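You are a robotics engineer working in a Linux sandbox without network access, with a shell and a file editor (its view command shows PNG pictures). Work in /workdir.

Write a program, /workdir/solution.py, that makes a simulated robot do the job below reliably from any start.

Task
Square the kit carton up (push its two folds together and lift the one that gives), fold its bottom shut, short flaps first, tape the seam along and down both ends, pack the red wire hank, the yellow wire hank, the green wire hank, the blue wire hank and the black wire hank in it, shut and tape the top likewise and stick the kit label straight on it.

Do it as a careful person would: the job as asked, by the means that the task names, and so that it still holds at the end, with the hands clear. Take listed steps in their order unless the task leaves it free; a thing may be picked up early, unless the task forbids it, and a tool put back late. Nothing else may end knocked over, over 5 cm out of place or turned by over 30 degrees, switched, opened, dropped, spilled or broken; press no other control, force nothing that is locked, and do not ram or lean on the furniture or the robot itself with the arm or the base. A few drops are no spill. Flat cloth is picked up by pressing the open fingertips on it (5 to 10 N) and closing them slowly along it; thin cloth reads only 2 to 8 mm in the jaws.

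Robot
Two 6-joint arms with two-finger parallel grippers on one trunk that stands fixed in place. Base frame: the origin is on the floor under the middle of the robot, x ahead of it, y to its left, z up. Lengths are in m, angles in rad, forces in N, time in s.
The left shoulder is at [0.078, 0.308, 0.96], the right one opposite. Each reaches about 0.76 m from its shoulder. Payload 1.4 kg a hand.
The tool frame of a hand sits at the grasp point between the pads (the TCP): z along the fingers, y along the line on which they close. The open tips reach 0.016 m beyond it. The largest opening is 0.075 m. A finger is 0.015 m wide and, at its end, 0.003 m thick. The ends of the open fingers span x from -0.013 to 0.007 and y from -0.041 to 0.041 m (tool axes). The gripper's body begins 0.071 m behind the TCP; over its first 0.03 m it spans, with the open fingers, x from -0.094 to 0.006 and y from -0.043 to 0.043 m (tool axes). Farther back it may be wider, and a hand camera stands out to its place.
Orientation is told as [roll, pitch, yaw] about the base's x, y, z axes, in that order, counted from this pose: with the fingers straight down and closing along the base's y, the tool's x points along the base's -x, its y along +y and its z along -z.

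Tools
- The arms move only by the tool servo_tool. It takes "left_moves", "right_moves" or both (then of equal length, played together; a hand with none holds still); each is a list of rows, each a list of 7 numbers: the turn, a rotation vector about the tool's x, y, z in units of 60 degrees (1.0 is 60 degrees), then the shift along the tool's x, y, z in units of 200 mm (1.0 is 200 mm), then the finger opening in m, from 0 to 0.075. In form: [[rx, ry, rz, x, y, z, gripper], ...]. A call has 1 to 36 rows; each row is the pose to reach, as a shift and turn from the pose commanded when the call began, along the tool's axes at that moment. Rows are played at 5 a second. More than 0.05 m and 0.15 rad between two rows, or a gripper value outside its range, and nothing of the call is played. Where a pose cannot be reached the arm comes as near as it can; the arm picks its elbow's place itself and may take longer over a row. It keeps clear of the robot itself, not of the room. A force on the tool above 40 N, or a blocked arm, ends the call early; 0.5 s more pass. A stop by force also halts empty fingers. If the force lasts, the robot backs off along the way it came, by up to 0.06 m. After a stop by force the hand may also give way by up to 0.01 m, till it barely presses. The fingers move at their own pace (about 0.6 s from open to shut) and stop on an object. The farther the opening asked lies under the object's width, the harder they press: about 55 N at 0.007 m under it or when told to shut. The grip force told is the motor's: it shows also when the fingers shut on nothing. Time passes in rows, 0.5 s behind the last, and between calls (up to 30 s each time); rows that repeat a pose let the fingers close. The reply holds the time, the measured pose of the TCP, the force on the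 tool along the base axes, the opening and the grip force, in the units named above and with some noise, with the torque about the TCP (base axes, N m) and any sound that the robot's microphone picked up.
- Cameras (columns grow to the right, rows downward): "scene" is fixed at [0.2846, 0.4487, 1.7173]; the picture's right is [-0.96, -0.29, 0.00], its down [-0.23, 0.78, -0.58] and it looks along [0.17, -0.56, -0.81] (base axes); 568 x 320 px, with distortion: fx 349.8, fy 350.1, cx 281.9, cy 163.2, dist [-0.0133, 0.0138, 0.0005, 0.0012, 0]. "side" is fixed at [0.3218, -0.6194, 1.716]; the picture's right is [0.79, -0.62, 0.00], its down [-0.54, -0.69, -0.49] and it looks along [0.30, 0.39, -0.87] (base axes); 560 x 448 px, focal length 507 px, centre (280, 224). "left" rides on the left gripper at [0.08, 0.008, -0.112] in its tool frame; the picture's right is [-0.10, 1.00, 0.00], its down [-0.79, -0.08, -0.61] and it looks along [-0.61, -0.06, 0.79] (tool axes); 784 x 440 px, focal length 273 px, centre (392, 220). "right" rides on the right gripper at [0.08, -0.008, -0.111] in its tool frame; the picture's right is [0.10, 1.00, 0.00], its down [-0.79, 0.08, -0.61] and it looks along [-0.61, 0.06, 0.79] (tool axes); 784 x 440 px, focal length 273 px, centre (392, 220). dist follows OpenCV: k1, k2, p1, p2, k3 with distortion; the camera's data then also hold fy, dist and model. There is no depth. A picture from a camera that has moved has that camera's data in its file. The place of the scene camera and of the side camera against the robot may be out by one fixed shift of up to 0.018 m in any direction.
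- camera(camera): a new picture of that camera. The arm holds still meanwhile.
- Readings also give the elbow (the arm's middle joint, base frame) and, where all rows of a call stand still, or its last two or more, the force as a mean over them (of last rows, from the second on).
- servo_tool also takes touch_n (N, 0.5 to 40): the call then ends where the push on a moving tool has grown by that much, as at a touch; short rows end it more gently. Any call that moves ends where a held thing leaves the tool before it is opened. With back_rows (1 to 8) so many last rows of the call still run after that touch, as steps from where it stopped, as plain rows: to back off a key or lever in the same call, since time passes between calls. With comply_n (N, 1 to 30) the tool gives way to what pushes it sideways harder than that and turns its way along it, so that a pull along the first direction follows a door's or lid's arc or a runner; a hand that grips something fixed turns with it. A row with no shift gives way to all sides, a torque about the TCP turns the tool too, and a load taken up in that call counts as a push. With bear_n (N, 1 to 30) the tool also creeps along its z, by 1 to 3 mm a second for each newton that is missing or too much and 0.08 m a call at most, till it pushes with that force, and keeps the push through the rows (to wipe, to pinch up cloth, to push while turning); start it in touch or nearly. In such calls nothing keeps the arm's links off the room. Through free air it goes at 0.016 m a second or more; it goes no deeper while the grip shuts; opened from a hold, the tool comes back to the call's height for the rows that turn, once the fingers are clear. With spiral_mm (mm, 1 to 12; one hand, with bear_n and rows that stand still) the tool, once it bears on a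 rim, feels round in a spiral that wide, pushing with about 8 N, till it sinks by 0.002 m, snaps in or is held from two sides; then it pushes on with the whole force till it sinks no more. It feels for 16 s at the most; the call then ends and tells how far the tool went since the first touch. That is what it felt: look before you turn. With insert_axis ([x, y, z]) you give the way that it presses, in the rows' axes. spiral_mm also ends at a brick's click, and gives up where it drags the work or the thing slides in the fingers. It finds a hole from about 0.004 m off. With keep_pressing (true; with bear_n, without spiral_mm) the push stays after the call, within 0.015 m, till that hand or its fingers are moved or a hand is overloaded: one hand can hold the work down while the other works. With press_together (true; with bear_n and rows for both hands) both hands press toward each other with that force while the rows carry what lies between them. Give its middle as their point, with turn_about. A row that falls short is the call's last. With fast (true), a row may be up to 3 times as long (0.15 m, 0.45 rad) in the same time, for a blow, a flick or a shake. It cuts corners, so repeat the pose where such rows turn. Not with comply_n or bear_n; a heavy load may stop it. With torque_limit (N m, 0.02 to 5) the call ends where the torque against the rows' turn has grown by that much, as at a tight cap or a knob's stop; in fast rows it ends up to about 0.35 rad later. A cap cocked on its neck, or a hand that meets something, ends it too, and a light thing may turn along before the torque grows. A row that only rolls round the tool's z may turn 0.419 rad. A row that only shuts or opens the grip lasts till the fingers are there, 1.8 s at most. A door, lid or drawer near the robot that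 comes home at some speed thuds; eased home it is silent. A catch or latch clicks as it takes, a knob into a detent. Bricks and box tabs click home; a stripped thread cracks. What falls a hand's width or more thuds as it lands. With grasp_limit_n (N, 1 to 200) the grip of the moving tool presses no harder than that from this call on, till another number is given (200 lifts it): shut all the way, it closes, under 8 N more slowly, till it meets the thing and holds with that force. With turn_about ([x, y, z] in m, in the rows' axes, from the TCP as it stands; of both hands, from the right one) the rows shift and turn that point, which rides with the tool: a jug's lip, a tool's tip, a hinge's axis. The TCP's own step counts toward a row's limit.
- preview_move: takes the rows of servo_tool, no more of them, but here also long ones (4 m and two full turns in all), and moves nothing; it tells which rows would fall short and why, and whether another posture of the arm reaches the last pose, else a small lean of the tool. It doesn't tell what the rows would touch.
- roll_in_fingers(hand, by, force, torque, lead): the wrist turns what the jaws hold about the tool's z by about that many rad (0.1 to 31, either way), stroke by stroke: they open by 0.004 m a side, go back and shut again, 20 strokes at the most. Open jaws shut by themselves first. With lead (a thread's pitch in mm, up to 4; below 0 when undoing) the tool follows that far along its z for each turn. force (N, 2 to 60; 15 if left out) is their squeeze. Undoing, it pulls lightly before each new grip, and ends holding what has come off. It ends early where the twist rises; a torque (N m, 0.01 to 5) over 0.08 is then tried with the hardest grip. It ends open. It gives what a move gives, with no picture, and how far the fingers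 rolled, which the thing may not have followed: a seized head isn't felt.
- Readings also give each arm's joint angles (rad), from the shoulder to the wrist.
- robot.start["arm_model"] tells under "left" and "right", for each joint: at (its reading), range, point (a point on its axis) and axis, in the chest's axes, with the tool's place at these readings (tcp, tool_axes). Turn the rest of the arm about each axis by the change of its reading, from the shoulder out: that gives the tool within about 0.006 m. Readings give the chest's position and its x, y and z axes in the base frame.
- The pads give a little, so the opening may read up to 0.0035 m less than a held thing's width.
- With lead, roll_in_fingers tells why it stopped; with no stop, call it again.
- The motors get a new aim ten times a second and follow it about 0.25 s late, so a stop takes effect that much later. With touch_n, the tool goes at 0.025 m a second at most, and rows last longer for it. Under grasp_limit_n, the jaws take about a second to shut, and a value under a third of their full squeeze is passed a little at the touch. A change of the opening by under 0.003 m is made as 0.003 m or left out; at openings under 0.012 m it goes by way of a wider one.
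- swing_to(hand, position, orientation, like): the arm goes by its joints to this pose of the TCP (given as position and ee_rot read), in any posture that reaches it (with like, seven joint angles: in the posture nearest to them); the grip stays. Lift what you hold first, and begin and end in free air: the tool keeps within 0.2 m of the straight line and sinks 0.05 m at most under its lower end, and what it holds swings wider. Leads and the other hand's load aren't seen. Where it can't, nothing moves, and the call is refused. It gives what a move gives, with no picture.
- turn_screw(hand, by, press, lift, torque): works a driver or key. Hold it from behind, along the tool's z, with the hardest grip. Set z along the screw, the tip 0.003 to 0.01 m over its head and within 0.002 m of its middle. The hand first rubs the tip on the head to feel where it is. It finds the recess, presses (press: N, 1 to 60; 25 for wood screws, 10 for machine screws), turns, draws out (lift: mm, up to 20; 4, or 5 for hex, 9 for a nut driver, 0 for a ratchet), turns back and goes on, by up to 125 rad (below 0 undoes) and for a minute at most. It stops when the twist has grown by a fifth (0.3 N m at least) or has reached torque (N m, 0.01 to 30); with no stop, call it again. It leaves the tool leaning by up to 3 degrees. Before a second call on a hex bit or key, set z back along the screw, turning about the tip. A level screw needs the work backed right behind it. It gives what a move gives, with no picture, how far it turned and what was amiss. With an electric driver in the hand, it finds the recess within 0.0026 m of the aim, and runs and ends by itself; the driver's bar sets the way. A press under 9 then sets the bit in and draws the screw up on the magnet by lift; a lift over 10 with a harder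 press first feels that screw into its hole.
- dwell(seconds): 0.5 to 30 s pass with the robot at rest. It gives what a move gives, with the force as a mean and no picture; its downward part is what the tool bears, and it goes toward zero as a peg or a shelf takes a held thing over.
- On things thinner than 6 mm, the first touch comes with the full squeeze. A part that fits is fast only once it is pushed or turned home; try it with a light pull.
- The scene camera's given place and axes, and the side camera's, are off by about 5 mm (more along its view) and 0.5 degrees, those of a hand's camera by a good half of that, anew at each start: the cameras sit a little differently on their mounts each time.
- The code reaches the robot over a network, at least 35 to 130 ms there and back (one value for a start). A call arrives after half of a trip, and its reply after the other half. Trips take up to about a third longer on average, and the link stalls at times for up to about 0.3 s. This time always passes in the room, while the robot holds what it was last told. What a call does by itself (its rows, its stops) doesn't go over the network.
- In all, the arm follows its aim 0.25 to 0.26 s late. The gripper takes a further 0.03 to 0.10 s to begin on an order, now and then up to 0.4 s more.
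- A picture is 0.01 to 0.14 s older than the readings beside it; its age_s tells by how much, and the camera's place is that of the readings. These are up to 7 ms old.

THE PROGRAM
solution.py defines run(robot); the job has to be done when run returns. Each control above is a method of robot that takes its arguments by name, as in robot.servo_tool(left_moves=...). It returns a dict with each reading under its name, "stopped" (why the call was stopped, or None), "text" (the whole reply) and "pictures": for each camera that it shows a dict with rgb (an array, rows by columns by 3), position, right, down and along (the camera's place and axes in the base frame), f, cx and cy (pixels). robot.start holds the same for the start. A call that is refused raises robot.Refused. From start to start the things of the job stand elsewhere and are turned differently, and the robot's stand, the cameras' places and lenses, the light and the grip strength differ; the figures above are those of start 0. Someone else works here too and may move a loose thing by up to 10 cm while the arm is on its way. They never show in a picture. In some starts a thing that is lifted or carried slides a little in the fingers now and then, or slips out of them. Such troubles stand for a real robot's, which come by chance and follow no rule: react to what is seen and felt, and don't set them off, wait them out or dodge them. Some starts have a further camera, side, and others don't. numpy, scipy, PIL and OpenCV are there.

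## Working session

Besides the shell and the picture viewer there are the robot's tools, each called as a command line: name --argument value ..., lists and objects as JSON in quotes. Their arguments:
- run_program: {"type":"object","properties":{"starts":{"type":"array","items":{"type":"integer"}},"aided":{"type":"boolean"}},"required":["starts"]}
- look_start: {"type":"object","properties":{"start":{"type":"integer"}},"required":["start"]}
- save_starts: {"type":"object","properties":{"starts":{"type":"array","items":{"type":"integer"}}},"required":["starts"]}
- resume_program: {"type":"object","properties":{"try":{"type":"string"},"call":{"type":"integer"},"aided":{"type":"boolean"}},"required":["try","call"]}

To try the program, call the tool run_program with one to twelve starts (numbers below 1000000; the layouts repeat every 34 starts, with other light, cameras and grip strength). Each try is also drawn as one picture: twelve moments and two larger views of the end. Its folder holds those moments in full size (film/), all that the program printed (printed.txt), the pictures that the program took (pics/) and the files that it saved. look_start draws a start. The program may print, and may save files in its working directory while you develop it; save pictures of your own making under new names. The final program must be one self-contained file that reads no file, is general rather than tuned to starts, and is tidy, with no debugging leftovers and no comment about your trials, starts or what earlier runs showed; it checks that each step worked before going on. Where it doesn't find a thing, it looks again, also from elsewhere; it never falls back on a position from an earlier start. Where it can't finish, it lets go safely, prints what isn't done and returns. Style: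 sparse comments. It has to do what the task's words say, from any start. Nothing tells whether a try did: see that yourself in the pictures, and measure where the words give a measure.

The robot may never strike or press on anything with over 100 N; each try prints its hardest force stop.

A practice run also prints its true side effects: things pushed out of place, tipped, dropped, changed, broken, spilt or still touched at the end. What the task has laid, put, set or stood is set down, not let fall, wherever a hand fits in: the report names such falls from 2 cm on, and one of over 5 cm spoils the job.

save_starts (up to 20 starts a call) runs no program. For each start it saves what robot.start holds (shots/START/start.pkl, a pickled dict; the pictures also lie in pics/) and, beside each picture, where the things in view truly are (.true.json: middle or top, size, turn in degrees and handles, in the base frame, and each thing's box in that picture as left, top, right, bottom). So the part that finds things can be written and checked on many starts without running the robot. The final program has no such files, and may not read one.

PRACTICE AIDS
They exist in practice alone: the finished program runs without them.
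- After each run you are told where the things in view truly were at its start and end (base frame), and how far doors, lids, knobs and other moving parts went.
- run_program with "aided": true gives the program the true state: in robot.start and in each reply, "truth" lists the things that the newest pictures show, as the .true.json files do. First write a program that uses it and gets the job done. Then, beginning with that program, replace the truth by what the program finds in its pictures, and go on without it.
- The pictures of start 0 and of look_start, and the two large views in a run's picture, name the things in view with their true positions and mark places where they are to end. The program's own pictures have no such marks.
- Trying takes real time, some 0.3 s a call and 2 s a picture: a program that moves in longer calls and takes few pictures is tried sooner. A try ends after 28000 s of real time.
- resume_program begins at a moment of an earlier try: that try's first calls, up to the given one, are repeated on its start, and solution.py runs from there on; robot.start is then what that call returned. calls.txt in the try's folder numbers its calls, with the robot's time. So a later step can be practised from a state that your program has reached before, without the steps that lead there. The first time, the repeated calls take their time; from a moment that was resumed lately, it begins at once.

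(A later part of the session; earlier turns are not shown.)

```bash
cd /workdir; sed -n 420,982p src/job.py
```

```text
            if not self.confirm({R: (grip + back + 0.08 * Z, pitch(60), 0.05)}):
                continue
            rig.go(R, grip + back, pitch(30))
            rig.settle(R)
            rig.go(R, grip)
            rig.go(R, g=0, hold=4)
            top = self.bench + vec(0.07, -aside, 0.22)
            hang = turn(Z, -heading(v)) @ pitch(90)
            rig.move({R: [(grip + 0.06 * Z, pitch(45), 0), (top + vec(-0.09, 0, 0.06), hang, 0)]}, hold=2)
            rig.move({R: [(top + vec(-0.035, 0, 0.025), hang, 0), (top, hang, 0)]}, step=0.01)
            rig.go(R, g=0.04, hold=3)
            rig.go(R, top + 0.08 * Z)
            self.locate(Carton('inverted', self.bench, -np.pi / 2), tube)
        raise Failed('the carton cannot be stood up')

    def hinge_height(self):
        return TABLE + HIGH + (FLAP - 0.003 if self.eyes.carton.rest == 'inverted' else 0)

    def finger_on_flap(self, hand, c, across, half, angle, force=0.0, out=0.0, up=0.0):
        inward = -hand.sign * across
        along = Z * np.cos(rad(angle)) + inward * np.sin(rad(angle))
        normal = inward * np.cos(rad(angle)) - Z * np.sin(rad(angle))
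        ahead = cross(across, Z)
        R = tool_axes(leaning(inward, np.interp(angle, (93, 120, 153), (32, 18, 6))) + 0.28 * ahead, x=-ahead)
        return tip(c - (half + out) * inward + 0.054 * along - 0.005 * normal + up * Z, R, 0, force * normal)

    def carry_box(self, place, seam, exactly=False):
        """Carry the open box by a long flap till it stands at that place, its seam that way."""
        rig, eyes, L, R = self.rig, self.eyes, self.left, self.right

        def on_flap(middle, along, up=0.0, g=None):
            bent = turn(along, -eyes.carton.bend(cross(eyes.carton.along(seam + az(rad(70))), Z)))
            return at_height(middle, self.hinge_height() + up) + (WIDE / 2 + 0.002) * cross(along, Z) + 0.056 * bent @ Z, bent @ facing(along, 20), g

        def as_found(*args):
            return on_flap(eyes.carton.origin, eyes.carton.along(seam + az(rad(70))), *args)
        for _ in range(7):
            way = place - eyes.carton.origin
            off = norm(way), abs(wrap(eyes.carton.state[2] - heading(seam), np.pi))
            if np.less(off, (0.014, 0.08) if exactly else (0.035, 0.28)).all():
                return
            if not self.confirm({L: (vec(0.36, 0.15, 1.02), None, None), R: as_found(0.06, 0.05)}, self.hinge_height() + 0.11):
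                continue
            rig.move({R: [as_found(0.04), as_found()]})
            rig.go(R, g=0, hold=4)
            rig.move({R: [as_found(0.008), on_flap(place + 0.005 * unit(way), seam, 0.008)]})
            rig.settle(R)
            rig.go(R, R.p - 0.008 * Z)
            rig.go(R, g=0.04, hold=3)
            rig.go(R, R.p + 0.06 * Z)
            eyes.carton.state[:3] = *place[:2], heading(seam)
            self.locate()
        raise Failed('the box cannot be set in its place')

    def fold_pair(self, long, most, place, seam):
        """Fold two opposite flaps in, one with each hand."""
        rig, eyes = self.rig, self.eyes

        def across():
            return cross(Z, eyes.carton.along()) if long else eyes.carton.along(Y)

        def on(hand, *args, **more):
            c = at_height(eyes.carton.origin, self.hinge_height() + BOARD * long)
            return self.finger_on_flap(hand, c, across(), (WIDE if long else LONG) / 2, *args, **more)
        for _ in range(4):
            self.carry_box(place, seam, exactly=long)
            if self.confirm({h: on(h, 0, out=0.04, up=0.08) for h in self.hands}, self.hinge_height() + 0.12):
                break
        rig.move({h: [on(h, 0, out=0.03, up=0.07)] for h in self.hands})
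        left_to_do = self.hands
        for _ in range(4):
            rest = {h: np.degrees(eyes.carton.bend(h.sign * across())) for h in left_to_do}
            going = [h for h in left_to_do if rest[h] > max(rest.values()) - 25]
            rig.move({h: [on(h, 0, out=0.02), on(h, max(rest[h] - 10, 0), out=0.02)] for h in going})
            rig.settle(*going)
            for sweep in np.linspace(1 / 16, 1, 16).reshape(4, 4):
                if going:
                    rig.move({h: [on(h, rest[h] + k * (most - rest[h]), min(k * most / 3, 7.5 if long else 5)) for k in sweep]
                              for h in going}, step=0.012)
                    stalled = [h for h in going if norm(h.pos - h.p) > 0.026]
                    going = [h for h in going if h not in stalled]
                    if stalled:
                        rig.move({h: [on(h, 0, out=0.02, up=0.01)] for h in stalled}, step=0.015)
            left_to_do = [h for h in left_to_do if h not in going]
            if not left_to_do:
                return on
            for h in going:
                eyes.carton.state[eyes.carton.flap(h.sign * across())] = rad(most)
            eyes.see_carton(eyes.carton)
        rig.move({h: [on(h, 0, out=0.02, up=0.02), on(h, 0, out=0.04, up=0.08)] for h in self.hands}, step=0.015)

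    def fold_short(self):
        """Fold the short flaps so far in that they spring back to level."""
        rig, eyes = self.rig, self.eyes
        place, seam = (self.berth, -self.left.arm.outward(self.berth)) if eyes.carton.sealed else (self.bench, Y)
        for _ in range(3):
            on = self.fold_pair(False, 157, place, seam)
            if on:
                rig.call('dwell', seconds=5)
                rig.move({h: [on(h, 125), on(h, 100), on(h, 70, up=0.04)] for h in self.hands}, step=0.012)
            folded = copy(eyes.carton)
            folded.state[[4, 6]] = rad(87)
            self.overlook(folded.origin, 0.27)
            self.locate(folded, eyes.carton)
            if eyes.carton.state[[4, 6]].min() > rad(76):
                return
        raise Failed('the short flaps do not stay folded')

    def lid(self):
        """Middle of the shut flaps' top, the seam's direction and the one to its left."""
        box = self.eyes.carton
        return at_height(box.origin, self.hinge_height() + 0.005), box.along(), cross(Z, box.along())

    def bar(self, across, up=0.0, force=0.0, along=-0.06, lean=62):
        """The shut left fingers, laid from the left onto the top of the box."""
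        c, s, w = self.lid()
        slant = np.interp(self.spot[0], (0.42, 0.465), (-0.1, 0.3))
        return tip(c + along * s + across * w + (up + 0.003) * Z, tool_axes(leaning(-w, lean) + slant * s, x=-s), 0, -force * Z)

    def hold_down(self, ahead=0.0):
        self.rig.go(self.left, push=self.left.firmly(ahead * self.lid()[1] - Z))

    def fold_long(self):
        """Shut the long flaps and leave the left fingers lying across both."""
        rig, eyes, L, R = self.rig, self.eyes, self.left, self.right
        for _ in range(3):
            if self.fold_pair(True, 92, self.spot, seam_at(R, self.spot, eyes.carton.sealed)):
                w, shut = self.lid()[2], copy(eyes.carton)
                rig.move({L: [self.bar(0.025, 0.008, 2, -0.005, 40), self.bar(0.02, 0.008, 2), self.bar(-0.015, 0.007, 2), self.bar(-0.015, 0, 3)]}, step=0.015)
                self.hold_down()
                rig.move({R: [(R.p + 0.04 * Z - 0.03 * w, None, None), (R.p + 0.1 * Z - 0.12 * w, None, OPEN)]})
                shut.state[4:] = np.pi / 2
                if eyes.see_carton(shut, most=0.35) and eyes.carton.state[4:].min() > rad(78):
                    return
                self.let_go_of_lid()
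            self.sprung_open()
            if eyes.carton.state[[4, 6]].min() < rad(84) and eyes.carton.state[[5, 7]].max() < rad(25):
                self.fold_short()
        raise Failed('the long flaps cannot be shut')

    def let_go_of_lid(self):
        L = self.left
        self.rig.move({L: [(L.p + 0.025 * Z, None, None), self.bar(0.18, 0.12, lean=35)]})

    def sprung_open(self):
        """Find the box again after its long flaps were let go."""
        shapes = [copy(self.eyes.carton) for _ in range(4)]
        for shape, angles in zip(shapes, product((45, 10), (45, 10))):
            shape.state[[5, 7]] = rad(angles)
        self.overlook(shapes[0].origin, 0.27)
        if not self.eyes.find_carton(shapes):
            self.locate(*shapes)

    def gun_pose(self, gun, up=0.0):
        return gun.origin + gun.axes @ GRIP + up * Z, gun.axes @ on_handle()

    def has_gun(self):
        return 0.016 < self.right.opening < 0.028

    def take_gun(self):
        """Grip it by its handle and bring it over the box; lay it back and grip anew if it slides in the fingers."""
        rig, eyes, R = self.rig, self.eyes, self.right
        for attempt in range(8):
            gun = eyes.gun
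            rig.travel({R: [(*self.gun_pose(gun, 0.13), OPEN)]})
            rig.settle(R)
            if not eyes.see_fixture('gun', eyes.find_gun):
                rig.travel({R: [self.gaze(R, gun.origin + 0.05 * (attempt % 3 - 1) * Y, 0.33)]})
                eyes.see_fixture('gun', eyes.find_gun)
                continue
            print('gun moved', eyes.gun.state - gun.state)
            if gun.gap(eyes.gun) > 0.02:
                continue
            self.gun_rest = self.gun_rest if self.gun_fell else eyes.gun
            rig.go(R, *self.gun_pose(eyes.gun, 0.06))
            rig.settle(R)
            rig.go(R, *self.gun_pose(eyes.gun), step=0.015)
            rig.go(R, g=0, hold=3)
            if self.has_gun():
                butt, self.gun_fell = eyes.butt(), False
                ahead, _, up = (R.pos - eyes.gun.origin) @ eyes.gun.axes
                grip, lean = vec(ahead, GRIP[1], up + 0.0035), np.degrees(np.arcsin(R.rot[:, 2] @ eyes.gun.axes[:, 0]))
                self.gun_hand, self.to_roller = on_handle(lean), ROLLER - grip
                R.weight = 4.5, self.gun_hand.T @ (vec(-0.005, -0.01, 0.026) - grip)
                rig.go(R, R.p + 0.2 * Z)
                rig.travel({R: [self.roller_pose(0.13, 0.02, 28)]})
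                slid = eyes.butt() - butt
                print('slid', slid, grip, lean)
                if self.has_gun() and np.less(np.abs(slid), (32, 18)).all():
                    self.gun_hand = on_handle(lean + slid[0] / 8)
                    return
                self.put_gun_back()
            else:
                rig.go(R, g=OPEN, hold=3)
                rig.go(R, R.p + 0.1 * Z)
        raise Failed('the tape gun cannot be gripped')

    def put_gun_back(self):
        rig, R = self.rig, self.right
        p, rot = self.gun_pose(self.gun_rest)
        rig.travel({R: [(p + 0.24 * Z, rot, None), (p + 0.12 * Z, rot, None)]})
        if self.has_gun():
            rig.go(R, p + 0.02 * Z)
            rig.settle(R)
            rig.go(R, p - 0.002 * Z, step=0.005)
        R.weight, self.gun_fell = None, not self.has_gun()
        if not self.gun_fell:
            rig.go(R, p, hold=2)
            rig.go(R, g=0.06, hold=3)
        rig.go(R, p + 0.12 * Z, g=0.06)

    def roller_pose(self, along, up, tilt, down=0, ahead=0, aside=0.0):
        """Waypoint with the gun's roller on the seam, pressing down and ahead with these forces."""
        c, s, w = self.lid()
        e1, e2 = leaning(s, tilt), leaning(s, tilt + 90)
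        G, force = np.column_stack([e1, e2, cross(e1, e2)]), ahead * s - down * Z
        lever = G @ self.to_roller
        return c + along * s + (aside + self.trim) * w + (0.012 + up) * Z - lever, G @ self.gun_hand, None, np.r_[force, cross(lever, force)]

    def roller(self):
        """Where the roller is, in the terms of roller_pose: along, aside and up."""
        c, s, w = self.lid()
        return np.array([s, w, Z]) @ (self.right.pos + self.right.rot @ self.gun_hand.T @ self.to_roller - c) - 0.012 * Z

    def roll(self, *poses, **options):
        """Move the roller through these poses and steer it back toward the seam; gives what was heard."""
        self.rig.heard = ''
        self.rig.move({self.right: [self.roller_pose(*pose) for pose in poses]}, **{'step': 0.008, **options})
        print('roller', self.roller())
        self.trim = np.clip(self.trim - 0.5 * self.roller()[1], -0.012, 0.012)
        return self.rig.heard

    def tape_far_half(self):
        """Stick the end on the far wall, roll up it and onto the seam. Tells whether tape ran off on the wall, and on the seam."""
        rig, L, R, s = self.rig, self.left, self.right, self.lid()[1]
        self.trim = 0
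        rig.move({R: [self.roller_pose(0.13, -0.066, 17)]}, step=0.02)
        rig.settle(R)
        self.hold_down(0.35)
        held = L.pos
        wall = self.roll((0.112, -0.066, 17), (0.112, -0.066, 17, 0, -4, -0.002), step=0.006, hold=3)
        wall += self.roll((0.112, -0.025, 20, -2, -4), (0.112, -0.018, 21, -2), (0.115, 0.012, 25), (0.09, 0.012, 25))
        seam = self.roll((0.088, 0.003, 25, 3, 0, 0.002), (0.085, 0, 25, 7, -1, 0.002), (0.07, 0, 26, 7, -2))
        seam += self.roll((0.045, 0, 29, 7, -2), (0.042, 0, 29, 7, 0))
        self.eyes.carton.state[:2] += ((L.pos - held) @ s * s)[:2]
        return 'rip' in wall, 'rip' in seam

    def tape_near_half(self):
        """Make way with the left hand, roll on and down the near wall, and tip the blade in."""
        rig, L, R = self.rig, self.left, self.right
        rig.move({L: [self.bar(-0.015, 0.022), self.bar(0.05, 0.022), self.bar(0.05, 0.004), self.bar(0.05, 0, 3)]}, step=0.015)
        self.hold_down()
        self.roll((0.01, 0, 33, 7, -2))
        self.roll((-0.03, 0, 39, 7, -2))
        self.roll((-0.075, 0, 46, 7, -2))
        edge = -0.125
        self.roll((-0.095, 0, 49, 4, -2), (edge, 0.002, 50, 0, -1.5))
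        while self.roller()[0] > -0.124 and edge > -0.15:
            edge -= 0.007
            self.roll((edge, 0.002, 50, 0, -1.5))
        self.hold_down(-0.3)
        self.trim = 0
        self.roll((edge + 0.003, -0.022, 50, 2, -1), (-0.112, -0.026, 50, 2, 1, 0.003), (-0.112, -0.028, 50, 1, 4, 0.008))
        for up in (-0.046, -0.068):
            self.roll((-0.112, up, 50, 2, 4, 0.008))
        for tilt in (38, 33, 28):
            if 'snap' in self.roll((-0.112, -0.068, tilt, 0, 4, -0.006), swing=0.04, hold=2):
                break
        rig.move({R: [self.roller_pose(-0.135, -0.062, 38), self.roller_pose(-0.135, 0.03, 30)]}, step=0.02)
        self.let_go_of_lid()

    def tape_shows(self):
        """True if the lid is shut and tape shows all along the seam and down the near wall."""
        eyes, L, R = self.eyes, self.left, self.right
        c, s, w = self.lid()
        self.fly({R: (c - 0.17 * s - 0.04 * w + 0.1 * Z, facing(s, 10), OPEN), L: self.gaze(L, c + 0.06 * w)}, c[2] + 0.08)
        if not eyes.see_carton(eyes.carton):
            return False
        c, s, w = self.lid()
        seam = np.array([c + a * s + b * w for a in np.linspace(-0.09, 0.09, 19) for b in (-0.008, 0.008)])
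        covered = np.any([view.shows('tape', seam) for view in eyes.views.values()], 0).mean()
        view = eyes.views['right']
        wall = np.array([[c - 0.1 * s + b * w - d * Z for d in np.linspace(0.014, 0.034, 12)] for b in np.linspace(-0.055, 0.055, 45)])
        redness = view.sample(view.redness, view.project(wall)).mean(1)
        tail = redness[18:27].mean() - np.r_[redness[:5], redness[-5:]].mean()
        print('cover', covered, tail)
        return covered > 0.9 and tail > 0.14

    def seal(self):
        rig, eyes, L, R = self.rig, self.eyes, self.left, self.right
        anchored = False
        for _ in range(4):
            self.take_gun()
            on_wall, on_seam = self.tape_far_half()
            anchored |= on_wall
            if not on_seam:
                rig.move({R: [self.roller_pose(0.06, 0.04, 28)]}, step=0.02)
                self.put_gun_back()
                eyes.see_carton(eyes.carton, most=0.35)
                continue
            self.tape_near_half()
            self.put_gun_back()
            if self.tape_shows() and anchored:
                return
            self.fly({R: self.home(R)})
            if eyes.see_carton(eyes.carton) and eyes.carton.state[4:].min() > rad(78):
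                self.fly({L: self.bar(-0.015, 0.06)}, self.hinge_height() + 0.08)
                rig.move({L: [self.bar(-0.015, 0.005), self.bar(-0.015, 0, 3)]}, step=0.015)
                self.hold_down()
            else:
                self.sprung_open()
                self.fold_long()
        raise Failed('the tape does not lie as it should')

    def tip_over(self):
        """Hang the box between two fingertips, so that it swings onto its far end wall, and set it down."""
        rig, eyes = self.rig, self.eyes

        def pose(h, middle, gap=0.0, squeeze=0.0):
            inward = -h.sign * across
            R = tool_axes(leaning(inward, 44) + 0.35 * ahead, x=-ahead)
            return tip(middle - (WIDE / 2 + 0.004 + gap) * inward, R, 0, squeeze * inward)

        def through(*steps, **options):
            rig.move({h: [pose(h, *step) for step in steps] for h in self.hands}, **options)
        for _ in range(5):
            if eyes.carton.rest == 'on end':
                return
            c, ahead, across = self.lid()
            if not self.confirm({h: pose(h, c - 0.06 * ahead + 0.05 * Z, 0.06) for h in self.hands}):
                continue
            c, ahead, across = self.lid()
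            start = at_height(c, TABLE + 0.102) - 0.06 * ahead
            end = at_height(c, TABLE + 0.158) + max(-0.025, eyes.front + 0.1 - c[0]) * ahead
            through((start, 0.02))
            rig.settle(*self.hands)
            through((start,), (start, 0, 8), step=0.006, hold=2)
            through((start + 0.05 * Z + 0.015 * ahead, 0, 8), (start + 0.09 * Z + 0.025 * ahead, 0, 8),
                    (start + 0.122 * Z + 0.025 * ahead, 0, 8), (end + 0.06 * Z + 0.015 * ahead, 0, 8), step=0.012, hold=3)
            through((end + 0.02 * Z + 0.015 * ahead, 0, 8), (end, 0, 8), step=0.008)
            through((end, 0, 1), (end, 0.025), (end + 0.09 * Z, 0.06), step=0.015)
            self.locate(Carton('on end', end, heading(across), sealed=True, give=(2, 4, 4)), eyes.carton)
        raise Failed('the box cannot be turned over')

    def set_upright(self):
        """Take the box that lies on its end wall by the upper flap and stand it on its bottom."""
        rig, L, R = self.rig, self.left, self.right
        for _ in range(5):
            box = self.eyes.carton
            if box.rest == 'upright':
                return
            u, v = -box.axes.T[:2]

            def pitch(angle):
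                return turn(u, -rad(angle)) @ tool_axes(v * np.cos(rad(10)) - u * np.sin(rad(10)), x=u)
            grip = at_height(box.origin, TABLE + 0.205) + 0.01 * u - 0.097 * v
            back = -0.05 * pitch(25)[:, 2]
            if not self.confirm({L: (vec(0.36, 0.15, 1.02), DOWN, None), R: (grip + back + 0.06 * u + 0.04 * Z, pitch(40), 0.05)}):
                continue
            rig.go(R, grip + back, pitch(25))
            rig.settle(R)
            rig.go(R, grip)
            rig.go(R, g=0, hold=4)
            out = L.arm.outward(self.berth)
            top = at_height(self.berth, TABLE + 0.147) + 0.102 * out
            hang = turn(Z, heading(out) - heading(v)) @ pitch(90)
            rig.move({R: [(grip + 0.05 * Z + 0.03 * v, pitch(45), 0), (grip + 0.04 * Z + 0.08 * v, pitch(80), 0), (top + 0.08 * Z, hang, 0)]})
            rig.go(R, top, step=0.01)
            rig.go(R, g=0.04, hold=3)
            rig.go(R, top + 0.08 * Z)
            self.locate(Carton('upright', self.berth, heading(out), sealed=True, give=(2, 6, 6)), box)
        raise Failed('the box cannot be stood on its bottom')

    def put_in(self, along, across, height):
        """Lower the held hank into the box, the hand's camera astride a long flap."""
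        rig, L, box = self.rig, self.left, self.eyes.carton
        side = np.sign(across) * cross(Z, box.along(box.origin - L.arm.base))
        self.over(L, box.origin, tool_axes(leaning(box.along(box.origin - L.arm.base), 20), x=side), None, 1.0)
        self.eyes.see_carton(box)
        box = self.eyes.carton
        if L.opening < THINNEST:
            return
        out = box.along(box.origin - L.arm.base)
        side = np.sign(across) * cross(Z, out)
        slot = at_height(box.origin, TABLE + height) + along * out + abs(across) * side
        for lean in range(12 * (along > 0), 36, 2):
            R = tool_axes(leaning(out, lean) + (0.03 if abs(across) > 0.03 else -0.18) * side, x=side)
            if L.arm.ik(*tip(slot, R)[:2])[1] > 0.05:
                break
        entry = np.clip(0.09 * np.tan(rad(lean)) - along, -0.01, 0.025) * out
        way = [tip(at_height(slot, TABLE + z) + k * entry - back * side, R)
               for z, k, back in ((0.19, 1, 0.025), (0.14, 1, 0.022), (0.095, 1, 0.003), (0.06, 1, 0), (height, 0, 0))]
        rig.move({L: way[:1]}, step=0.015)
        rig.move({L: way[1:]}, step=0.012)
        rig.go(L, g=min(L.opening + 0.012, OPEN), hold=2)
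        rig.move({L: way[3::-1]}, step=0.02)

    def shows_in_box(self, colour):
        L, box = self.left, self.eyes.carton
        self.rig.move({L: [(at_height(L.p, max(L.p[2], SAFE)), None, OPEN), (at_height(box.origin - 0.025 * L.R[:, 0], SAFE), None, None)]})
        floor = box.origin + sheet((0.085, 0.055), box.state[2], 41) + 0.025 * Z
        view = self.eyes.look('left')[0]
        print('in box', colour, [round(100 * view.shows(c, floor).mean()) for c in COLOURS])
        return view.shows(colour, floor).mean() > 0.02

    def pack(self):
        eyes, L, R = self.eyes, self.left, self.right
        for colour, slot in zip(COLOURS, SLOTS):
            for _ in range(5):
                self.carry_box(self.berth, -L.arm.outward(self.berth))
                watch = self.gaze(R, eyes.carton.origin - 0.08 * Y + 0.08 * Z, 0.3)
                if norm(R.p - watch[0]) > 0.03:
                    self.fly({R: watch})
                if self.take_hank(colour, SAFE) is R:
                    self.park(R, colour, [block(p, SAFE, radius=0.125) for p in (eyes.carton.origin, self.spot)], SAFE)
                    continue
                self.put_in(*slot)
                if self.shows_in_box(colour):
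                    break
                self.find_hank(colour, L)
            else:
                raise Failed(f'the {colour} hank cannot be put in')
            del eyes.hanks[colour]

    def label_pose(self, hold, up, slope, g=0.0):
        """Waypoint of the hand that lays the label on the flap at its side, the label's far end first."""
        hand, roll, skew = hold
        c, s, w = self.lid()
        toward, hanging = turn(Z, rad(skew)) @ s, 0.08 * turn(w, rad(slope + 2)) @ s
        ahead = min(-up / hanging[2], 1) ** 2 * (0.08 * s - hanging * LEVEL) - 0.035 * s
        return tip(c + 0.032 * hand.sign * w + ahead + up * Z, turn(w, rad(slope)) @ tool_axes(toward, x=roll * cross(Z, toward)), g, None, -roll)

    def label_grip(self):
        """The hand, with its roll and skew against the label, that best pinches the label's end and lays it; and its pose."""
        label, lid = self.eyes.label, self.lid()[0][2]
        end = at_height(label.origin, LABEL_Z) - 0.034 * label.axes[:, 0]
        blocks, points, options = self.eyes.carton.blocks() + label.blocks()[:1], hand_points(0.026), []
        points = points[(points[:, 2] < -0.02) & (points[:, 2] > -0.15)]
        for hand, roll, pitch, skew in product(self.hands, (1, -1), (15, 25, 35, 45, 55), (-45, -30, -15, 0, 15, 30)):
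            toward = turn(Z, rad(skew)) @ label.axes[:, 0]
            p, R = tip(end, tool_axes(leaning(toward, 90 - pitch), x=roll * cross(Z, toward)))[:2]
            laying = [self.label_pose((hand, roll, skew), *how)[:2] for how in ((0.017, 44), (0.1, 40), (0.012, 80))]
            margin = min(hand.arm.ik(*pose)[1] for pose in [(p, R), (p - 0.03 * R[:, 2], R), (p + 0.06 * Z, R), *laying])
            room = min(clearance(p + points @ R.T, blocks).min(), (laying[0][0] + points @ laying[0][1].T)[:, 2].min() - lid + 0.01)
            options.append((pitch + 0.8 * abs(skew) + 300 * short_of(margin, 0.15) + 3000 * short_of(room, 0.016), (hand, roll, skew), end, R))
        print('grip', min(options, key=lambda o: o[0])[0])
        return min(options, key=lambda o: o[0])[1:]

    def see_label(self):
        """Look at the feeder and the box: True if the label is on the feeder."""
        eyes, L, R = self.eyes, self.left, self.right
        self.fly({L: self.gaze(L, at_height(eyes.label.origin, LABEL_Z) + 0.05 * Y), R: self.gaze(R, self.lid()[0] - 0.05 * Y)})
        return eyes.see_fixture('label', eyes.find_label)

    def take_label(self):
        rig, eyes = self.rig, self.eyes
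        for _ in range(5):
            label, (hold, end, R) = eyes.label, self.label_grip()
            hand, other = hold[0], self.hands[hold[0] is self.left]
            print(hand.side, hold[1:], np.degrees(np.arcsin(-R[2, 2])))
            self.fly({other: self.gaze(other, vec(0.45, 0.15 * other.sign, 0.84))})
            self.fly({hand: tip(end - 0.03 * R[:, 2] + 0.12 * Z, R, 0.026)})
            rig.move({hand: [tip(end - 0.03 * R[:, 2] + 0.05 * Z, R)]}, step=0.02)
            rig.settle(hand)
            if not eyes.see_fixture('label', eyes.find_label):
                self.see_label()
            elif label.gap(eyes.label) < 0.015:
                break
        else:
            raise Failed('the label is not to be seen on the feeder')
        print('label moved', eyes.label.state - label.state)
        end, R = end + eyes.label.origin - label.origin, turn(Z, eyes.label.state[2] - label.state[2]) @ R
        rig.move({hand: [tip(end - 0.03 * R[:, 2], R)]}, step=0.015)
        rig.settle(hand)
        rig.move({hand: [tip(end, R)]}, step=0.008)
        rig.go(hand, g=0, hold=3)
        rig.move({hand: [tip(end + up * Z + ahead * R[:, 2] * LEVEL, R) for up, ahead in ((0.02, 0.003), (0.05, 0.01), (0.11, 0))]}, step=0.008)
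        self.hold = hold

    def lay_label(self):
        """Lay it down; the open fingers, tipped steeply, peel off its glue."""
        rig, hold = self.rig, self.hold
        hand = hold[0]
        rig.travel({hand: [self.label_pose(hold, 0.11, 40)]})
        self.eyes.see_carton(self.eyes.carton)
        rig.move({hand: [self.label_pose(hold, up, 40) for up in (0.11, 0.07)]}, step=0.015)
        rig.settle(hand)
        rig.move({hand: [self.label_pose(hold, up, slope) for up, slope in ((0.05, 40), (0.04, 40), (0.028, 42), (0.016, 44))]}, step=0.006)
        rig.move({hand: [self.label_pose(hold, up, slope, 0.016) for up, slope in ((0.016, 44), (0.014, 60), (0.009, 80))]}, step=0.003)
        back = -0.02 * self.lid()[1]
        rig.move({hand: [(hand.p + 0.02 * Z + back / 2, None, None), (hand.p + 0.08 * Z + back, None, None)]}, step=0.008)

    def label_on_lid(self):
        self.overlook(self.eyes.carton.origin, 0.25)
        self.locate()
        c, s, w = self.lid()
        views, label = self.eyes.look(), Label(*(c + 0.032 * self.hold[0].sign * w)[:2], heading(s))
        label.height = c[2]
        return label if self.eyes.borne_out(label.search(views, step=0.012).refine(views), views) else None

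    def rub_label(self, label):
        rig, R, (s, w) = self.rig, self.right, label.axes.T[:2]

        def on(along, across, up=0.0, force=0.0):
            return tip(at_height(label.origin, label.height + 0.002 + up) + along * s + across * w, facing(s, 12), 0, -force * Z)
        self.fly({self.left: self.home(self.left), R: on(0, 0, 0.05)})
        strokes = (0, 0), (0.04, 0), (0.04, 0.018), (-0.04, 0.018), (-0.04, -0.018), (0.04, -0.018), (0.03, 0), (-0.04, 0)
        rig.move({R: [on(0, 0, 0.01), on(0, 0)] + [on(*p, 0, 6) for p in strokes] + [on(-0.04, 0, 0.01), on(-0.04, 0, 0.06)]}, step=0.008)

    def stick_label(self):
        for _ in range(4):
            if self.see_label():
                self.locate()
                self.take_label()
            if self.hold:
                self.lay_label()
                label = self.label_on_lid()
                if label:
                    self.rub_label(label)
                    label = self.label_on_lid() or label
                    skew = abs(wrap(label.state[2] - self.eyes.carton.state[2], np.pi))
                    print('skew', np.degrees(skew))
                    if skew > rad(10):
                        raise Failed('the label sits askew')
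                    return
        raise Failed('the label is not on the box')

    def finish(self):
        self.fly({h: self.home(h) for h in self.hands})

    def let_go(self):
        """Put down what the hands hold and draw them clear."""
        if self.right.weight:
            self.put_gun_back()
        for hand in self.hands:
            if hand.g == 0 and hand.opening > THINNEST:
                self.rig.go(hand, at_height(hand.p, TABLE + 0.025), step=0.01, touch_n=8)
            self.rig.go(hand, g=max(hand.g, min(hand.opening + 0.02, OPEN)), hold=3)
        self.finish()


STEPS = (('find the things', Job.survey, Job.plan),
         ('square the carton up', Job.clear_hanks, Job.square_up, Job.stand_up),
         ('fold its bottom shut', Job.fold_short, Job.fold_long),
         ('tape its bottom', Job.seal),
         ('pack the hanks', Job.tip_over, Job.set_upright, Job.pack),
         ('fold its top shut', Job.fold_short, Job.fold_long),
         ('tape its top', Job.seal),
         ('stick the label on', Job.stick_label, Job.finish))


def run(robot):
    job = Job(Rig(robot))
    for k, (_, *actions) in enumerate(STEPS):
        try:
            for action in actions:
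                action(job)
        except (Failed, robot.Refused) as trouble:
            print(f'Stopped, as {trouble}. Not done:', ', '.join(step[0] for step in STEPS[k:]))
            with suppress(Failed, robot.Refused):
                job.let_go()
            return
    print('The kit is packed, taped and labelled.')
```

```bash
cd /workdir; cat src/motion.py; cat dev/harness.py
```

```text
from kin import *

DRY_FRICTION = vec(0.006, -0.004, 0.019, 0.020, 0.0175, 0.017)
LOAD_FRICTION = vec(0, 0.08, 0, 0.09, 0.07, 0)
BIAS = vec(0, -0.001, -0.004, 0, 0, 0)
STIFFNESS = vec(80, 80, 80, 10, 10, 10)
OPEN, LONGEST_LEAD = 0.075, 0.062


class Hand:
    """One arm: its goal (p, R, g), the joint command that makes up for friction and load, and the readings."""

    def __init__(self, side, reply):
        self.side, self.sign = side, SIDES[side]
        self.told, self.arm = Arm(side), Arm(side)
        self.g, self.weight = OPEN, None
        self.read(reply)
        self.resync()
        self.exact = True

    def read(self, reply):
        s = self.side
        self.q = self.told.ik(vec(*reply[s + '_position']), from_rpy(reply[s + '_ee_rot']))[0]
        self.pos, self.rot = self.arm.tcp(self.q)
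        self.force = vec(*reply.get(s + '_mean force', reply[s + '_wrist_force']))
        self.opening = reply[s + '_opening']

    def resync(self, command=None):
        """After a stop, the robot's command is the pose at which it stopped."""
        self.p, self.R = self.pos, self.rot
        self.goal, self.command = self.q, self.q if command is None else command
        self.slack, self.push = np.zeros((2, 6))
        self.exact = False

    def calibrate(self, errors):
        self.arm = Arm(self.side, errors)
        self.p, self.R = self.arm.tcp(self.goal)
        self.pos, self.rot = self.arm.tcp(self.q)

    def friction(self, q):
        """How far each joint stays behind its command."""
        return DRY_FRICTION + LOAD_FRICTION * np.abs(levers(q)) * (1.2 if self.weight else 1)

    def sag(self, q, push=np.zeros(6)):
        """Joint offsets that carry what the hand holds and give a push at the TCP."""
        if self.weight:
            newtons, centre = self.weight
            push = push + np.r_[newtons * Z, cross(self.arm.tcp(q)[1] @ centre, newtons * Z)]
        return self.arm.jacobian(q).T @ push / STIFFNESS + BIAS

    def firmly(self, direction):
        """The hardest push that way at which the arm does not count as blocked."""
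        J = self.arm.jacobian(self.goal)[:3]
        return direction * LONGEST_LEAD / norm(J @ (J.T @ direction / STIFFNESS))


def blend(a, b, t):
    return a[0] + (b[0] - a[0]) * t, a[1] @ exp_rot(log_rot(a[1].T @ b[1]) * t), b[2], a[3] + (b[3] - a[3]) * t


def steps_between(a, b, step, swing):
    return max(norm(b[0] - a[0]) / step, norm(log_rot(a[1].T @ b[1])) / swing)


class Rig:
    def __init__(self, robot):
        self.robot = robot
        self.left, self.right = self.hands = Hand('left', robot.start), Hand('right', robot.start)
        self.heard = ''

    def call(self, name, **args):
        reply = getattr(self.robot, name)(**args)
        if 'left_position' in reply:
            self.left.read(reply)
            self.right.read(reply)
        self.heard += str(reply.get('heard', ''))
        return reply

    def play(self, plans, **options):
        """plans: {hand: [(joint command, opening), ...]}. True if all of it was played."""
        rows = {h: [] for h in plans}
        last = {h: h.command for h in plans}
        for i in range(len(next(iter(plans.values())))):
            aim = {h: np.clip(plan[i][0], Q_LOW + 0.01, Q_HIGH - 0.01) for h, plan in plans.items()}
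            n = int(max(steps_between(h.told.tcp(last[h]), h.told.tcp(aim[h]), 0.046, 0.14) for h in plans)) + 1
            for h in plans:
                rows[h] += [(last[h] + (aim[h] - last[h]) * (k + 1) / n, plans[h][i][1]) for k in range(n)]
            last = aim
        total = len(next(iter(rows.values())))
        size = int(np.ceil(total / np.ceil(total / 36)))
        for first in range(0, total, size):
            moves = {}
            for h in plans:
                p0, R0 = h.told.tcp(h.command)
                poses = [(*h.told.tcp(q), g) for q, g in rows[h][first:first + size]]
                moves[h.side + '_moves'] = [np.r_[log_rot(R0.T @ R) * 3 / np.pi, R0.T @ (p - p0) * 5, g].tolist()
                                            for p, R, g in poses]
            idle = {h: h.q for h in self.hands if h not in plans}
            reply = self.call('servo_tool', **moves, **options)
            for h in plans:
                h.command, h.g = rows[h][first:first + size][-1]
            if reply['stopped']:
                for h in self.hands:
                    h.resync(idle.get(h))
                return False
            if 'out of reach' in reply['text']:
                for h in plans:
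                    h.resync()
                    self.swing(h, h.pos, h.rot)
                return False
        return True

    def move(self, paths, step=0.03, swing=0.12, hold=1, **options):
        """paths: {hand: [(p, R, g[, push]), ...]}, played together; None keeps a value."""
        poses = {h: [(h.p, h.R, h.g, h.push)] for h in paths}
        for i in range(max(map(len, paths.values()))):
            legs = {}
            for h, path in paths.items():
                a = poses[h][-1]
                b = path[i] if i < len(path) else a
                push = np.r_[b[3], np.zeros(6)][:6] if len(b) > 3 and b[3] is not None else np.zeros(6)
                legs[h] = a, (*(old if new is None else new for old, new in zip(a[:3], b)), push)
            n = max(1, int(np.ceil(max(steps_between(a, b, step, swing) for a, b in legs.values()) - 1e-6)))
            for h, (a, b) in legs.items():
                poses[h] += [blend(a, b, (k + 1) / n) for k in range(n)]
        poses = {h: [(p, h.arm.eased(p, R), *rest) for p, R, *rest in v[1:]] for h, v in poses.items()}
        solved = {h: [h.arm.ik(*pose[:2]) for pose in v] for h, v in poses.items()}
        for h, v in solved.items():
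            worst = int(np.argmin([margin for q, margin in v]))
            if v[worst][1] < -0.03:
                raise Failed(f'the {h.side} hand cannot reach {poses[h][worst][0].round(3)} {v[worst][0].round(2)}')
        plans = {h: [] for h in paths}
        for h, v in solved.items():
            for (q, margin), (p, R, g, push) in zip(v, poses[h]):
                friction = h.friction(q)
                h.slack = np.clip(h.slack + 6 * (q - h.goal), -friction, friction)
                h.goal, h.p, h.R, h.push = q, p, R, push
                plans[h].append((q + h.slack + h.sag(q, push), g))
            plans[h] += plans[h][-1:] * hold
        return self.play(plans, **options)

    def travel(self, paths, **options):
        """Like move, but by the joints from waypoint to waypoint, which keeps them within their ranges."""
        dense = {h: [] for h in paths}
        last = {h: (h.p, h.R) for h in paths}
        for i in range(max(map(len, paths.values()))):
            legs = {}
            for h, path in paths.items():
                p, R, g = path[min(i, len(path) - 1)][:3]
                p, R = last[h][0] if p is None else p, last[h][1] if R is None else R
                legs[h] = h.arm.ik(*last[h])[0], h.arm.ik(p, h.arm.eased(p, R))[0], g
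                last[h] = h.arm.tcp(legs[h][1])
            n = int(max(max(steps_between(h.arm.tcp(a), last[h], 0.034, 0.11), np.abs(b - a).max() / 0.2)
                        for h, (a, b, g) in legs.items())) + 1
            for h, (a, b, g) in legs.items():
                dense[h] += [(*h.arm.tcp(a + (b - a) * (k + 1) / n), g) for k in range(n)]
        done = self.move(dense, step=0.045, swing=0.14, **options)
        for h in paths:
            if not h.exact:
                self.swing(h, h.p, h.R)
        return done

    def go(self, hand, p=None, R=None, g=None, push=None, **options):
        return self.move({hand: [(p, R, g, push)]}, **options)

    def settle(self, *hands, tol=0.003, tries=2):
        """In free air, correct the command till the readings meet the goal."""
        for h in hands:
            if not h.exact:
                self.swing(h, h.p, h.R)
        for _ in range(tries):
            plans = {}
            for h in hands:
                if steps_between((h.pos, h.rot), (h.p, h.R), tol, 8 * tol) > 1:
                    miss, friction = h.goal - h.q, 0.9 * h.friction(h.goal)
                    lag = h.command - h.q - h.sag(h.goal)
                    h.slack = np.where(miss > 0.003, np.maximum(lag, friction),
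                                       np.where(miss < -0.003, np.minimum(lag, -friction), h.slack))
                    plans[h] = [(h.goal + h.slack + h.sag(h.goal), h.g)] * 2
            if not plans:
                return
            self.play(plans)

    def swing(self, hand, p, R):
        q = hand.arm.ik(p, R)[0]
        position, axes = hand.told.tcp(q)
        try:
            reply = self.call('swing_to', hand=hand.side, position=position.tolist(), orientation=to_rpy(axes).tolist())
        except self.robot.Refused:
            return
        hand.resync()
        if not reply['stopped']:
            hand.p, hand.R, hand.goal, hand.command, hand.exact = p, R, q, q, True
"""Development only: logging, checkpoints."""
import sys; sys.path[:0]=['/workdir/src','/workdir/dev']
import pickle,time,os,glob,json,re,traceback
from job import *
del run
import see,motion,job as jobmod
np.set_printoptions(precision=3,suppress=True,linewidth=200)
STD={'stopped','text','time_s','chest position','chest axes','truth','pictures','taken'}
def short(n): return ''.join(w[0] for w in n.replace('kit carton ','').replace('back','Kack').split()).upper()
def truth_line(tr):
    out=[];ang=[]
    for t in tr or []:
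        if t['name']=='kit carton': out.append(f"C{t['centre']} yaw{t.get('yaw')} tilt{t.get('tilt')}")
        elif 'now' in t: ang.append(f"{short(t['name'])}={t['now']:.0f}") if abs(t['now'])>=0.5 and short(t['name']) not in('KW',) else 0
    return ' '.join(out+sorted(ang))
def tidy(o): return re.sub(r'(?<=\S) +(?=[\d\]-])',' ',o).replace('[ ','[')
def where(up=0):
    fs=[f for f in traceback.extract_stack() if f.filename.endswith(('job.py','solution.py')) and not (up and f.name in('fly','over','confirm','roll','through','land','hold_down'))]
    return f'{fs[-1].name}:{fs[-1].lineno}' if fs else ''
class LogRig(Rig):
    def __init__(s,robot):
        super().__init__(robot); s.n=0; s.was={}; s.truth=robot.start.get('truth'); s.f=open('replies.pkl','wb'); s.seen=list(s.truth or [])
    def call(s,name,**k):
        s.n+=1
        try: r=super().call(name,**k)
        except s.robot.Refused as e:
            print(f'#{s.n} {name} REFUSED',e); raise
        pickle.dump((s.n,name,k,{a:b for a,b in r.items() if a!='pictures'},{h.side:dict(vars(h)) for h in s.hands}),s.f); s.f.flush()
        if r.get('truth'):
            s.truth=r['truth']; s.seen=[t for t in s.seen if t['name'] not in [u['name'] for u in s.truth]]+s.truth
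        if name=='camera':
            p=r['pictures'][k['camera']]
            cv2.imwrite(f"c{s.n:03d}_{k['camera']}.jpg",p['rgb'][:,:,::-1],[1,97])
            pickle.dump({a:b for a,b in p.items() if a!='rgb'},open(f"c{s.n:03d}_{k['camera']}.pkl",'wb'))
            o=f"#{s.n} cam {k['camera']}"
        else: o=f"#{s.n} t{r.get('time_s')} {where()} "+('' if name=='servo_tool' else name)
        for H in s.hands:
            h=H.side
            if (h+'_moves' in k or k.get('hand')==h or name=='dwell') and h+'_position' in r:
                o+=f" {h[0].upper()}{H.pos} F{H.force.round()} o{H.opening} e{((H.pos-H.p)*1000).round().astype(int)}{np.degrees(log_rot(H.rot@H.R.T)).round().astype(int)}"
        ex={a:b for a,b in r.items() if a not in STD and not a.startswith(('left_','right_')) and 'joints allow' not in a and a!='stops so far'}
        if r.get('stopped'): o+=f" STOP {r['stopped']}"
        if ex: o+=f" {ex}"
        tl=truth_line(r.get('truth'))
        cur=dict(re.findall(r'([A-Z]+)=(-?\d+)',tl)); head=re.match(r'C\[.*?tilt\S+',tl); cur['C']=head[0] if head else s.was.get('C','')
        num=lambda t:vec(*map(float,re.findall(r'-?\d+\.?\d*',t)))
        new={k:v for k,v in cur.items() if v and (k not in s.was or np.abs((num(v)-num(s.was[k]))*((1e3,1e3,1e3,1,1) if k=='C' else 1)).max()>1.5)}
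        if new: o+='  | '+' '.join(v if k=='C' else f'{k}={v}' for k,v in new.items()); s.was.update(new)
        print(tidy(o),flush=True); return r
def T(rig,name): return [t for t in rig.truth or [] if name in t['name']]
class Keep(pickle.Pickler):
    def persistent_id(s,o): return 'rig' if isinstance(o,Rig) else 'eyes' if isinstance(o,Eyes) else o.side if isinstance(o,Hand) else None
def save(job):
    rig=job.rig
    Keep(open(f'ck{rig.n}.pkl','wb')).dump((rig.n,rig.heard,[vars(h) for h in rig.hands],{k:v for k,v in vars(job.eyes).items() if k!='views'},vars(job))); print('CHECKPOINT',rig.n)
def restore(job,ck):
    rig=job.rig
    class Take(pickle.Unpickler):
        def persistent_load(s,k): return {'rig':rig,'eyes':job.eyes,'left':rig.left,'right':rig.right}[k]
    rig.n,rig.heard,hands,eyes,own=Take(open(sorted(glob.glob(f'/workdir/runs/{ck[0]}*/ck{ck[1]}.pkl'))[0],'rb')).load()
    for h,d in zip(rig.hands,hands): vars(h).update(d)
    vars(job.eyes).update(eyes); vars(job).update(own)
    if 'back' in eyes and 'board' not in eyes: job.eyes.board=[block(vec(eyes['back']+.15,-.17,0),TABLE+.1,X,(.15,.25))]
def _print(*a,**k): builtins.print(*[round(float(x),3) if isinstance(x,float) else x for x in a],**k)
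import builtins; see.print=jobmod.print=_print
def play(robot,steps,ck=None,make=LogRig):
    if make is LogRig: sys.stdout=open('log.txt','w',buffering=1)
    job=Job(make(robot))
    if robot.start.get('truth') and not hasattr(Job,'tape0'):
        Job.tape0=Job.tape_far_half
        def tape(s): snap(s,'scene'); return s.tape0()
        Job.tape_far_half=tape
    if ck: restore(job,ck)
    for st in steps:
        name,*args=st if isinstance(st,tuple) else (st,); print('==',getattr(name,'__name__',name),*args)
        try: (name(job,*args) if callable(name) else getattr(job,name)(*args))
        except Exception as e:
            print(traceback.format_exc()[-900:]); print('FAILED',repr(e),file=sys.__stdout__); break
        save(job)
    return job
def report(job):
    E=job.eyes; th=job.rig.seen; o=''
    HK=[vec(*t['centre']) for t in th if 'hank' in t['name']]
    if HK: o+='hk '+' '.join(f"{c[:3]}{min(((p-h)[:2]*1000 for h in HK),key=norm).round().astype(int)}" for c,p in E.hanks.items())
    for t in th:
        a=rad(t.get('yaw',0)); u=az(a)
        if t['name']=='kit carton' and E.carton.rest=='lying': m,p=E.carton,vec(*t['centre'])+.0715*u
        elif 'gun' in t['name']: m,p=E.gun,vec(*t['centre'])+.0345*u+.008*cross(Z,u)
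        elif t['name']=='kit label': m,p,a=E.label,vec(*t['centre']),a+np.pi/2
        else: continue
        o+=f" {type(m).__name__}{(((m.state[:3]-p)@turn(Z,a))[:2]*1000).round().astype(int)}{np.degrees(wrap(m.state[2]-a)):.1f}"
    print(tidy(o))
def snap(job,*cams):
    for c in cams or ('left','right','scene'): job.rig.call('camera',camera=c)
def watch(job,where_,*cams):
    """take pictures after every move made in the named functions"""
    rig=job.rig; old=rig.play
    def play_(plans,**k):
        ok=old(plans,**k)
        if where().split(':')[0] in where_: snap(job,*cams)
        return ok
    rig.play=play_
def ends(job):
    """look at both end walls"""
    rig,L,R=job.rig,job.left,job.right; c,s,w=job.lid()
    rig.travel({R:[(c-.17*s-.04*w+.12*Z,facing(s,10),OPEN),(c-.17*s-.03*w-.01*Z,facing(s,10),OPEN)],
                L:[(L.p+.05*Z,None,None),(c+.15*s+.1*w+.05*Z,tool_axes(leaning(L.arm.outward(c+.15*s+.1*w),30),x=unit(w+.7*s)),OPEN)]})
    snap(job,'right','left')
    rig.travel({R:[(c-.17*s-.04*w+.12*Z,None,None)],L:[(L.p+.08*Z,None,None)]})
ALL=['survey',report,'plan','clear_hanks','square_up','stand_up','fold_short','fold_long','seal','tip_over','set_upright','pack','fold_short','fold_long','seal','stick_label','finish']
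def rest(name,second=False):
    i=[k for k,n in enumerate(ALL) if n==name][-1 if second else 0]; return ALL[i:]
```

```bash
cd /workdir; grep -n "^class \|    def \|^def " src/see.py src/kin.py | cut -c1-150; grep -n "def fixtures" -A14 src/see.py; grep -n "^class Gun" -A32 src/see.py;  grep -n "^class Label" -A32 src/see.py
```

```text
src/see.py:16:def disc(r):
src/see.py:20:def morph(mask, how, r):
src/see.py:24:def blur(a, sigma):
src/see.py:28:def fit(misses, x, scale, rounds=2):
src/see.py:40:def mount(side):
src/see.py:46:class View:
src/see.py:49:    def __init__(self, name, picture, tint=None, lag=0):
src/see.py:78:    def table_tint(self, pixels):
src/see.py:87:    def place(self, fix):
src/see.py:97:    def depth(self, points):
src/see.py:100:    def project(self, points):
src/see.py:110:    def on_level(self, uv, z):
src/see.py:117:    def inside(self, uv, margin=1):
src/see.py:120:    def sample(self, image, uv):
src/see.py:124:    def shows(self, mask, points):
src/see.py:128:    def plain(self):
src/see.py:134:    def hanks(self, colour, z=HANK_Z):
src/see.py:159:    def wire_end(self, colour, p):
src/see.py:169:def brick(middle, half, axes=np.eye(3)):
src/see.py:173:def block(centre, top, along=X, half=(0, 0), radius=0.0):
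src/see.py:178:def clearance(points, blocks):
src/see.py:180:    def distance(d):
src/see.py:192:class Model:
src/see.py:196:    def __init__(self, *state):
src/see.py:199:    def parts(self, state):
src/see.py:203:    def origin(self):
src/see.py:207:    def axes(self):
src/see.py:210:    def along(self, toward=X):
src/see.py:214:    def gap(self, other):
src/see.py:218:    def masks(self, view):
src/see.py:222:    def outline(self, view, reach):
src/see.py:251:    def cover(self, views):
src/see.py:259:        def score(state):
src/see.py:273:    def search(self, views, turns=(0,), step=0.03):
src/see.py:278:        def climb(state, sizes):
src/see.py:292:    def refine(self, views, reaches=(8, 4, 2)):
src/see.py:298:            def misses(x):
src/see.py:306:    def misfit(self, views):
src/see.py:321:def between(corners, marks):
src/see.py:326:def edge_misses(corners, view, marks, found):
src/see.py:330:class Carton(Model):
src/see.py:334:    def __init__(self, rest, middle, angle, walls=90, short=0, long=0, sealed=False, give=(8, 8, 8)):
src/see.py:338:    def shape(self, angles):
src/see.py:356:    def flap(self, side):
src/see.py:361:    def bend(self, side):
src/see.py:366:    def blocks(self):
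src/see.py:371:class Gun(Model):
src/see.py:375:    def shape(self, _):
src/see.py:379:    def blocks(self):
src/see.py:384:class Label(Model):
src/see.py:387:    def shape(self, _):
src/see.py:390:    def masks(self, view):
src/see.py:394:    def blocks(self):
src/see.py:399:def votes(views, mask, z):
src/see.py:404:def peak(values):
src/see.py:408:def near(p, radius):
src/see.py:412:def agreed(points, radius):
src/see.py:418:class Eyes:
src/see.py:419:    def __init__(self, rig):
src/see.py:426:    def shoot(self, name):
src/see.py:430:    def view(self, name, picture, lag):
src/see.py:433:    def look(self, *names):
src/see.py:437:    def sight_hanks(self, views, radius):
src/see.py:448:    def adjust(self, views, sightings, models, reach):
src/see.py:459:        def misses(x):
src/see.py:473:    def find_flat(self, views):
src/see.py:477:    def face_flat(self, views, flat):
src/see.py:479:        def slot(offset):
src/see.py:495:    def find_gun(self, views):
src/see.py:499:    def find_label(self, views):
src/see.py:508:    def fixtures(self):
src/see.py:511:    def hank_blocks(self, but=None):
src/see.py:514:    def blocks(self, but):
src/see.py:517:    def map_table(self, views):
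src/see.py:532:    def borne_out(self, model, views, most=None):
src/see.py:537:    def see_carton(self, guess, turns=(0,), most=None):
src/see.py:546:    def find_carton(self, shapes):
src/see.py:560:    def see_fixture(self, name, find):
src/see.py:571:    def butt(self):
src/see.py:576:    def see_hank(self, colour, cameras):
src/see.py:584:    def survey(self, shots):
src/kin.py:12:class Failed(Exception):
src/kin.py:16:def vec(*a):
src/kin.py:20:def norm(v):
src/kin.py:24:def unit(v):
src/kin.py:28:def wrap(a, period=2 * np.pi):
src/kin.py:32:def az(angle):
src/kin.py:36:def heading(v):
src/kin.py:40:def at_height(p, z):
src/kin.py:44:def cross(a, b):
src/kin.py:48:def exp_rot(rv):
src/kin.py:52:def log_rot(R):
src/kin.py:56:def turn(axis, angle):
src/kin.py:60:def from_rpy(rpy):
src/kin.py:64:def to_rpy(R):
src/kin.py:68:def tool_axes(z, y=None, x=None):
src/kin.py:76:def leaning(toward, degrees):
src/kin.py:89:def levers(q):
src/kin.py:97:class Arm:
src/kin.py:100:    def __init__(self, side, errors=None):
src/kin.py:106:    def true(self, q):
src/kin.py:109:    def chain(self, q):
src/kin.py:120:    def tcp(self, q):
src/kin.py:124:    def ik(self, p, R):
src/kin.py:141:    def outward(self, p):
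src/kin.py:144:    def eased(self, p, R, most=0.45, spare=0.03):
src/kin.py:157:    def jacobian(self, q):
508:    def fixtures(self):
509-        return self.gun.blocks() + self.label.blocks() + TRUNK + self.board
510-
511-    def hank_blocks(self, but=None):
512-        return [block(p, TABLE + 0.026, radius=0.026) for colour, p in self.hanks.items() if colour != but]
513-
514-    def blocks(self, but):
515-        return self.hank_blocks(but) + self.carton.blocks() + self.fixtures()
516-
517-    def map_table(self, views):
518-        """Its front and left edges, and the line behind the carton up to which it is free."""
519-        free = sum(view.plain().astype(int) for view in views) >= 4
520-        xs, ys = GRID[:, 0, 0], GRID[0, :, 1]
521-        self.front = np.percentile(xs[free[:, (ys > -0.4) & (ys < 0.2)].argmax(0)], 25) - 0.018
522-        self.side = np.percentile(ys[::-1][free[(xs > self.front + 0.03) & (xs < 0.6), ::-1].argmax(1)], 75) + 0.018
371:class Gun(Model):
372-    """The tape gun on its side: the red core of its roll, at the origin, and its red handle."""
373-    colour, least, most = 'red', 15, 0.35
374-
375-    def shape(self, _):
376-        core = np.array([0.037 * az(a) + 0.054 * Z for a in np.arange(20) * np.pi / 10])
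377-        return core, brick(vec(-0.125, -0.025, 0.03), (0.063, 0.01, 0.015))
378-
379-    def blocks(self):
380-        return [block(self.origin + self.axes @ middle, TABLE + 0.058, self.along(), half, radius) for middle, half, radius in
381-                ((0 * X, (0, 0), 0.056), (vec(-0.035, -0.025, 0), (0.155, 0.012), 0), (vec(0.09, -0.045, 0), (0.02, 0.02), 0.012))]
382-
383-
384-class Label(Model):
385-    colour, height, least, most = 'white', LABEL_Z, 10, 0.45
386-
387-    def shape(self, _):
388-        return [brick((self.height - TABLE) * Z, (0.045, 0.028, 0.0002))]
389-
390-    def masks(self, view):
391-        own = morph(view.masks['white'], cv2.MORPH_CLOSE, 2)
392-        return own, ~own & (view.bright > 0.15)
393-
394-    def blocks(self):
395-        return [block(self.origin + 0.038 * self.axes[:, 0], LABEL_Z, self.along(), (0.06, 0.06)),
396-                block(self.origin, LABEL_Z, self.along(), (0.045, 0.028))]
397-
398-
399-def votes(views, mask, z):
400-    """For each cell of the level z: how many views show that colour there."""
401-    return sum(view.shows(mask, GRID + z * Z).astype('f4') for view in views)
402-
403-
384:class Label(Model):
385-    colour, height, least, most = 'white', LABEL_Z, 10, 0.45
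386-
387-    def shape(self, _):
388-        return [brick((self.height - TABLE) * Z, (0.045, 0.028, 0.0002))]
389-
390-    def masks(self, view):
391-        own = morph(view.masks['white'], cv2.MORPH_CLOSE, 2)
392-        return own, ~own & (view.bright > 0.15)
393-
394-    def blocks(self):
395-        return [block(self.origin + 0.038 * self.axes[:, 0], LABEL_Z, self.along(), (0.06, 0.06)),
396-                block(self.origin, LABEL_Z, self.along(), (0.045, 0.028))]
397-
398-
399-def votes(views, mask, z):
400-    """For each cell of the level z: how many views show that colour there."""
401-    return sum(view.shows(mask, GRID + z * Z).astype('f4') for view in views)
402-
403-
404-def peak(values):
405-    return GRID[np.unravel_index(np.argmax(values), values.shape)]
406-
407-
408-def near(p, radius):
409-    return np.linalg.norm((GRID - p)[..., :2], axis=-1) < radius
410-
411-
412-def agreed(points, radius):
413-    """Indices of the largest group of points that lie together."""
414-    gaps = np.array([[norm(a - b) for a in points] for b in points])
415-    return np.flatnonzero(gaps[np.argmax(np.exp(-(gaps / radius) ** 2).sum(1))] < 1.5 * radius)
416-
```

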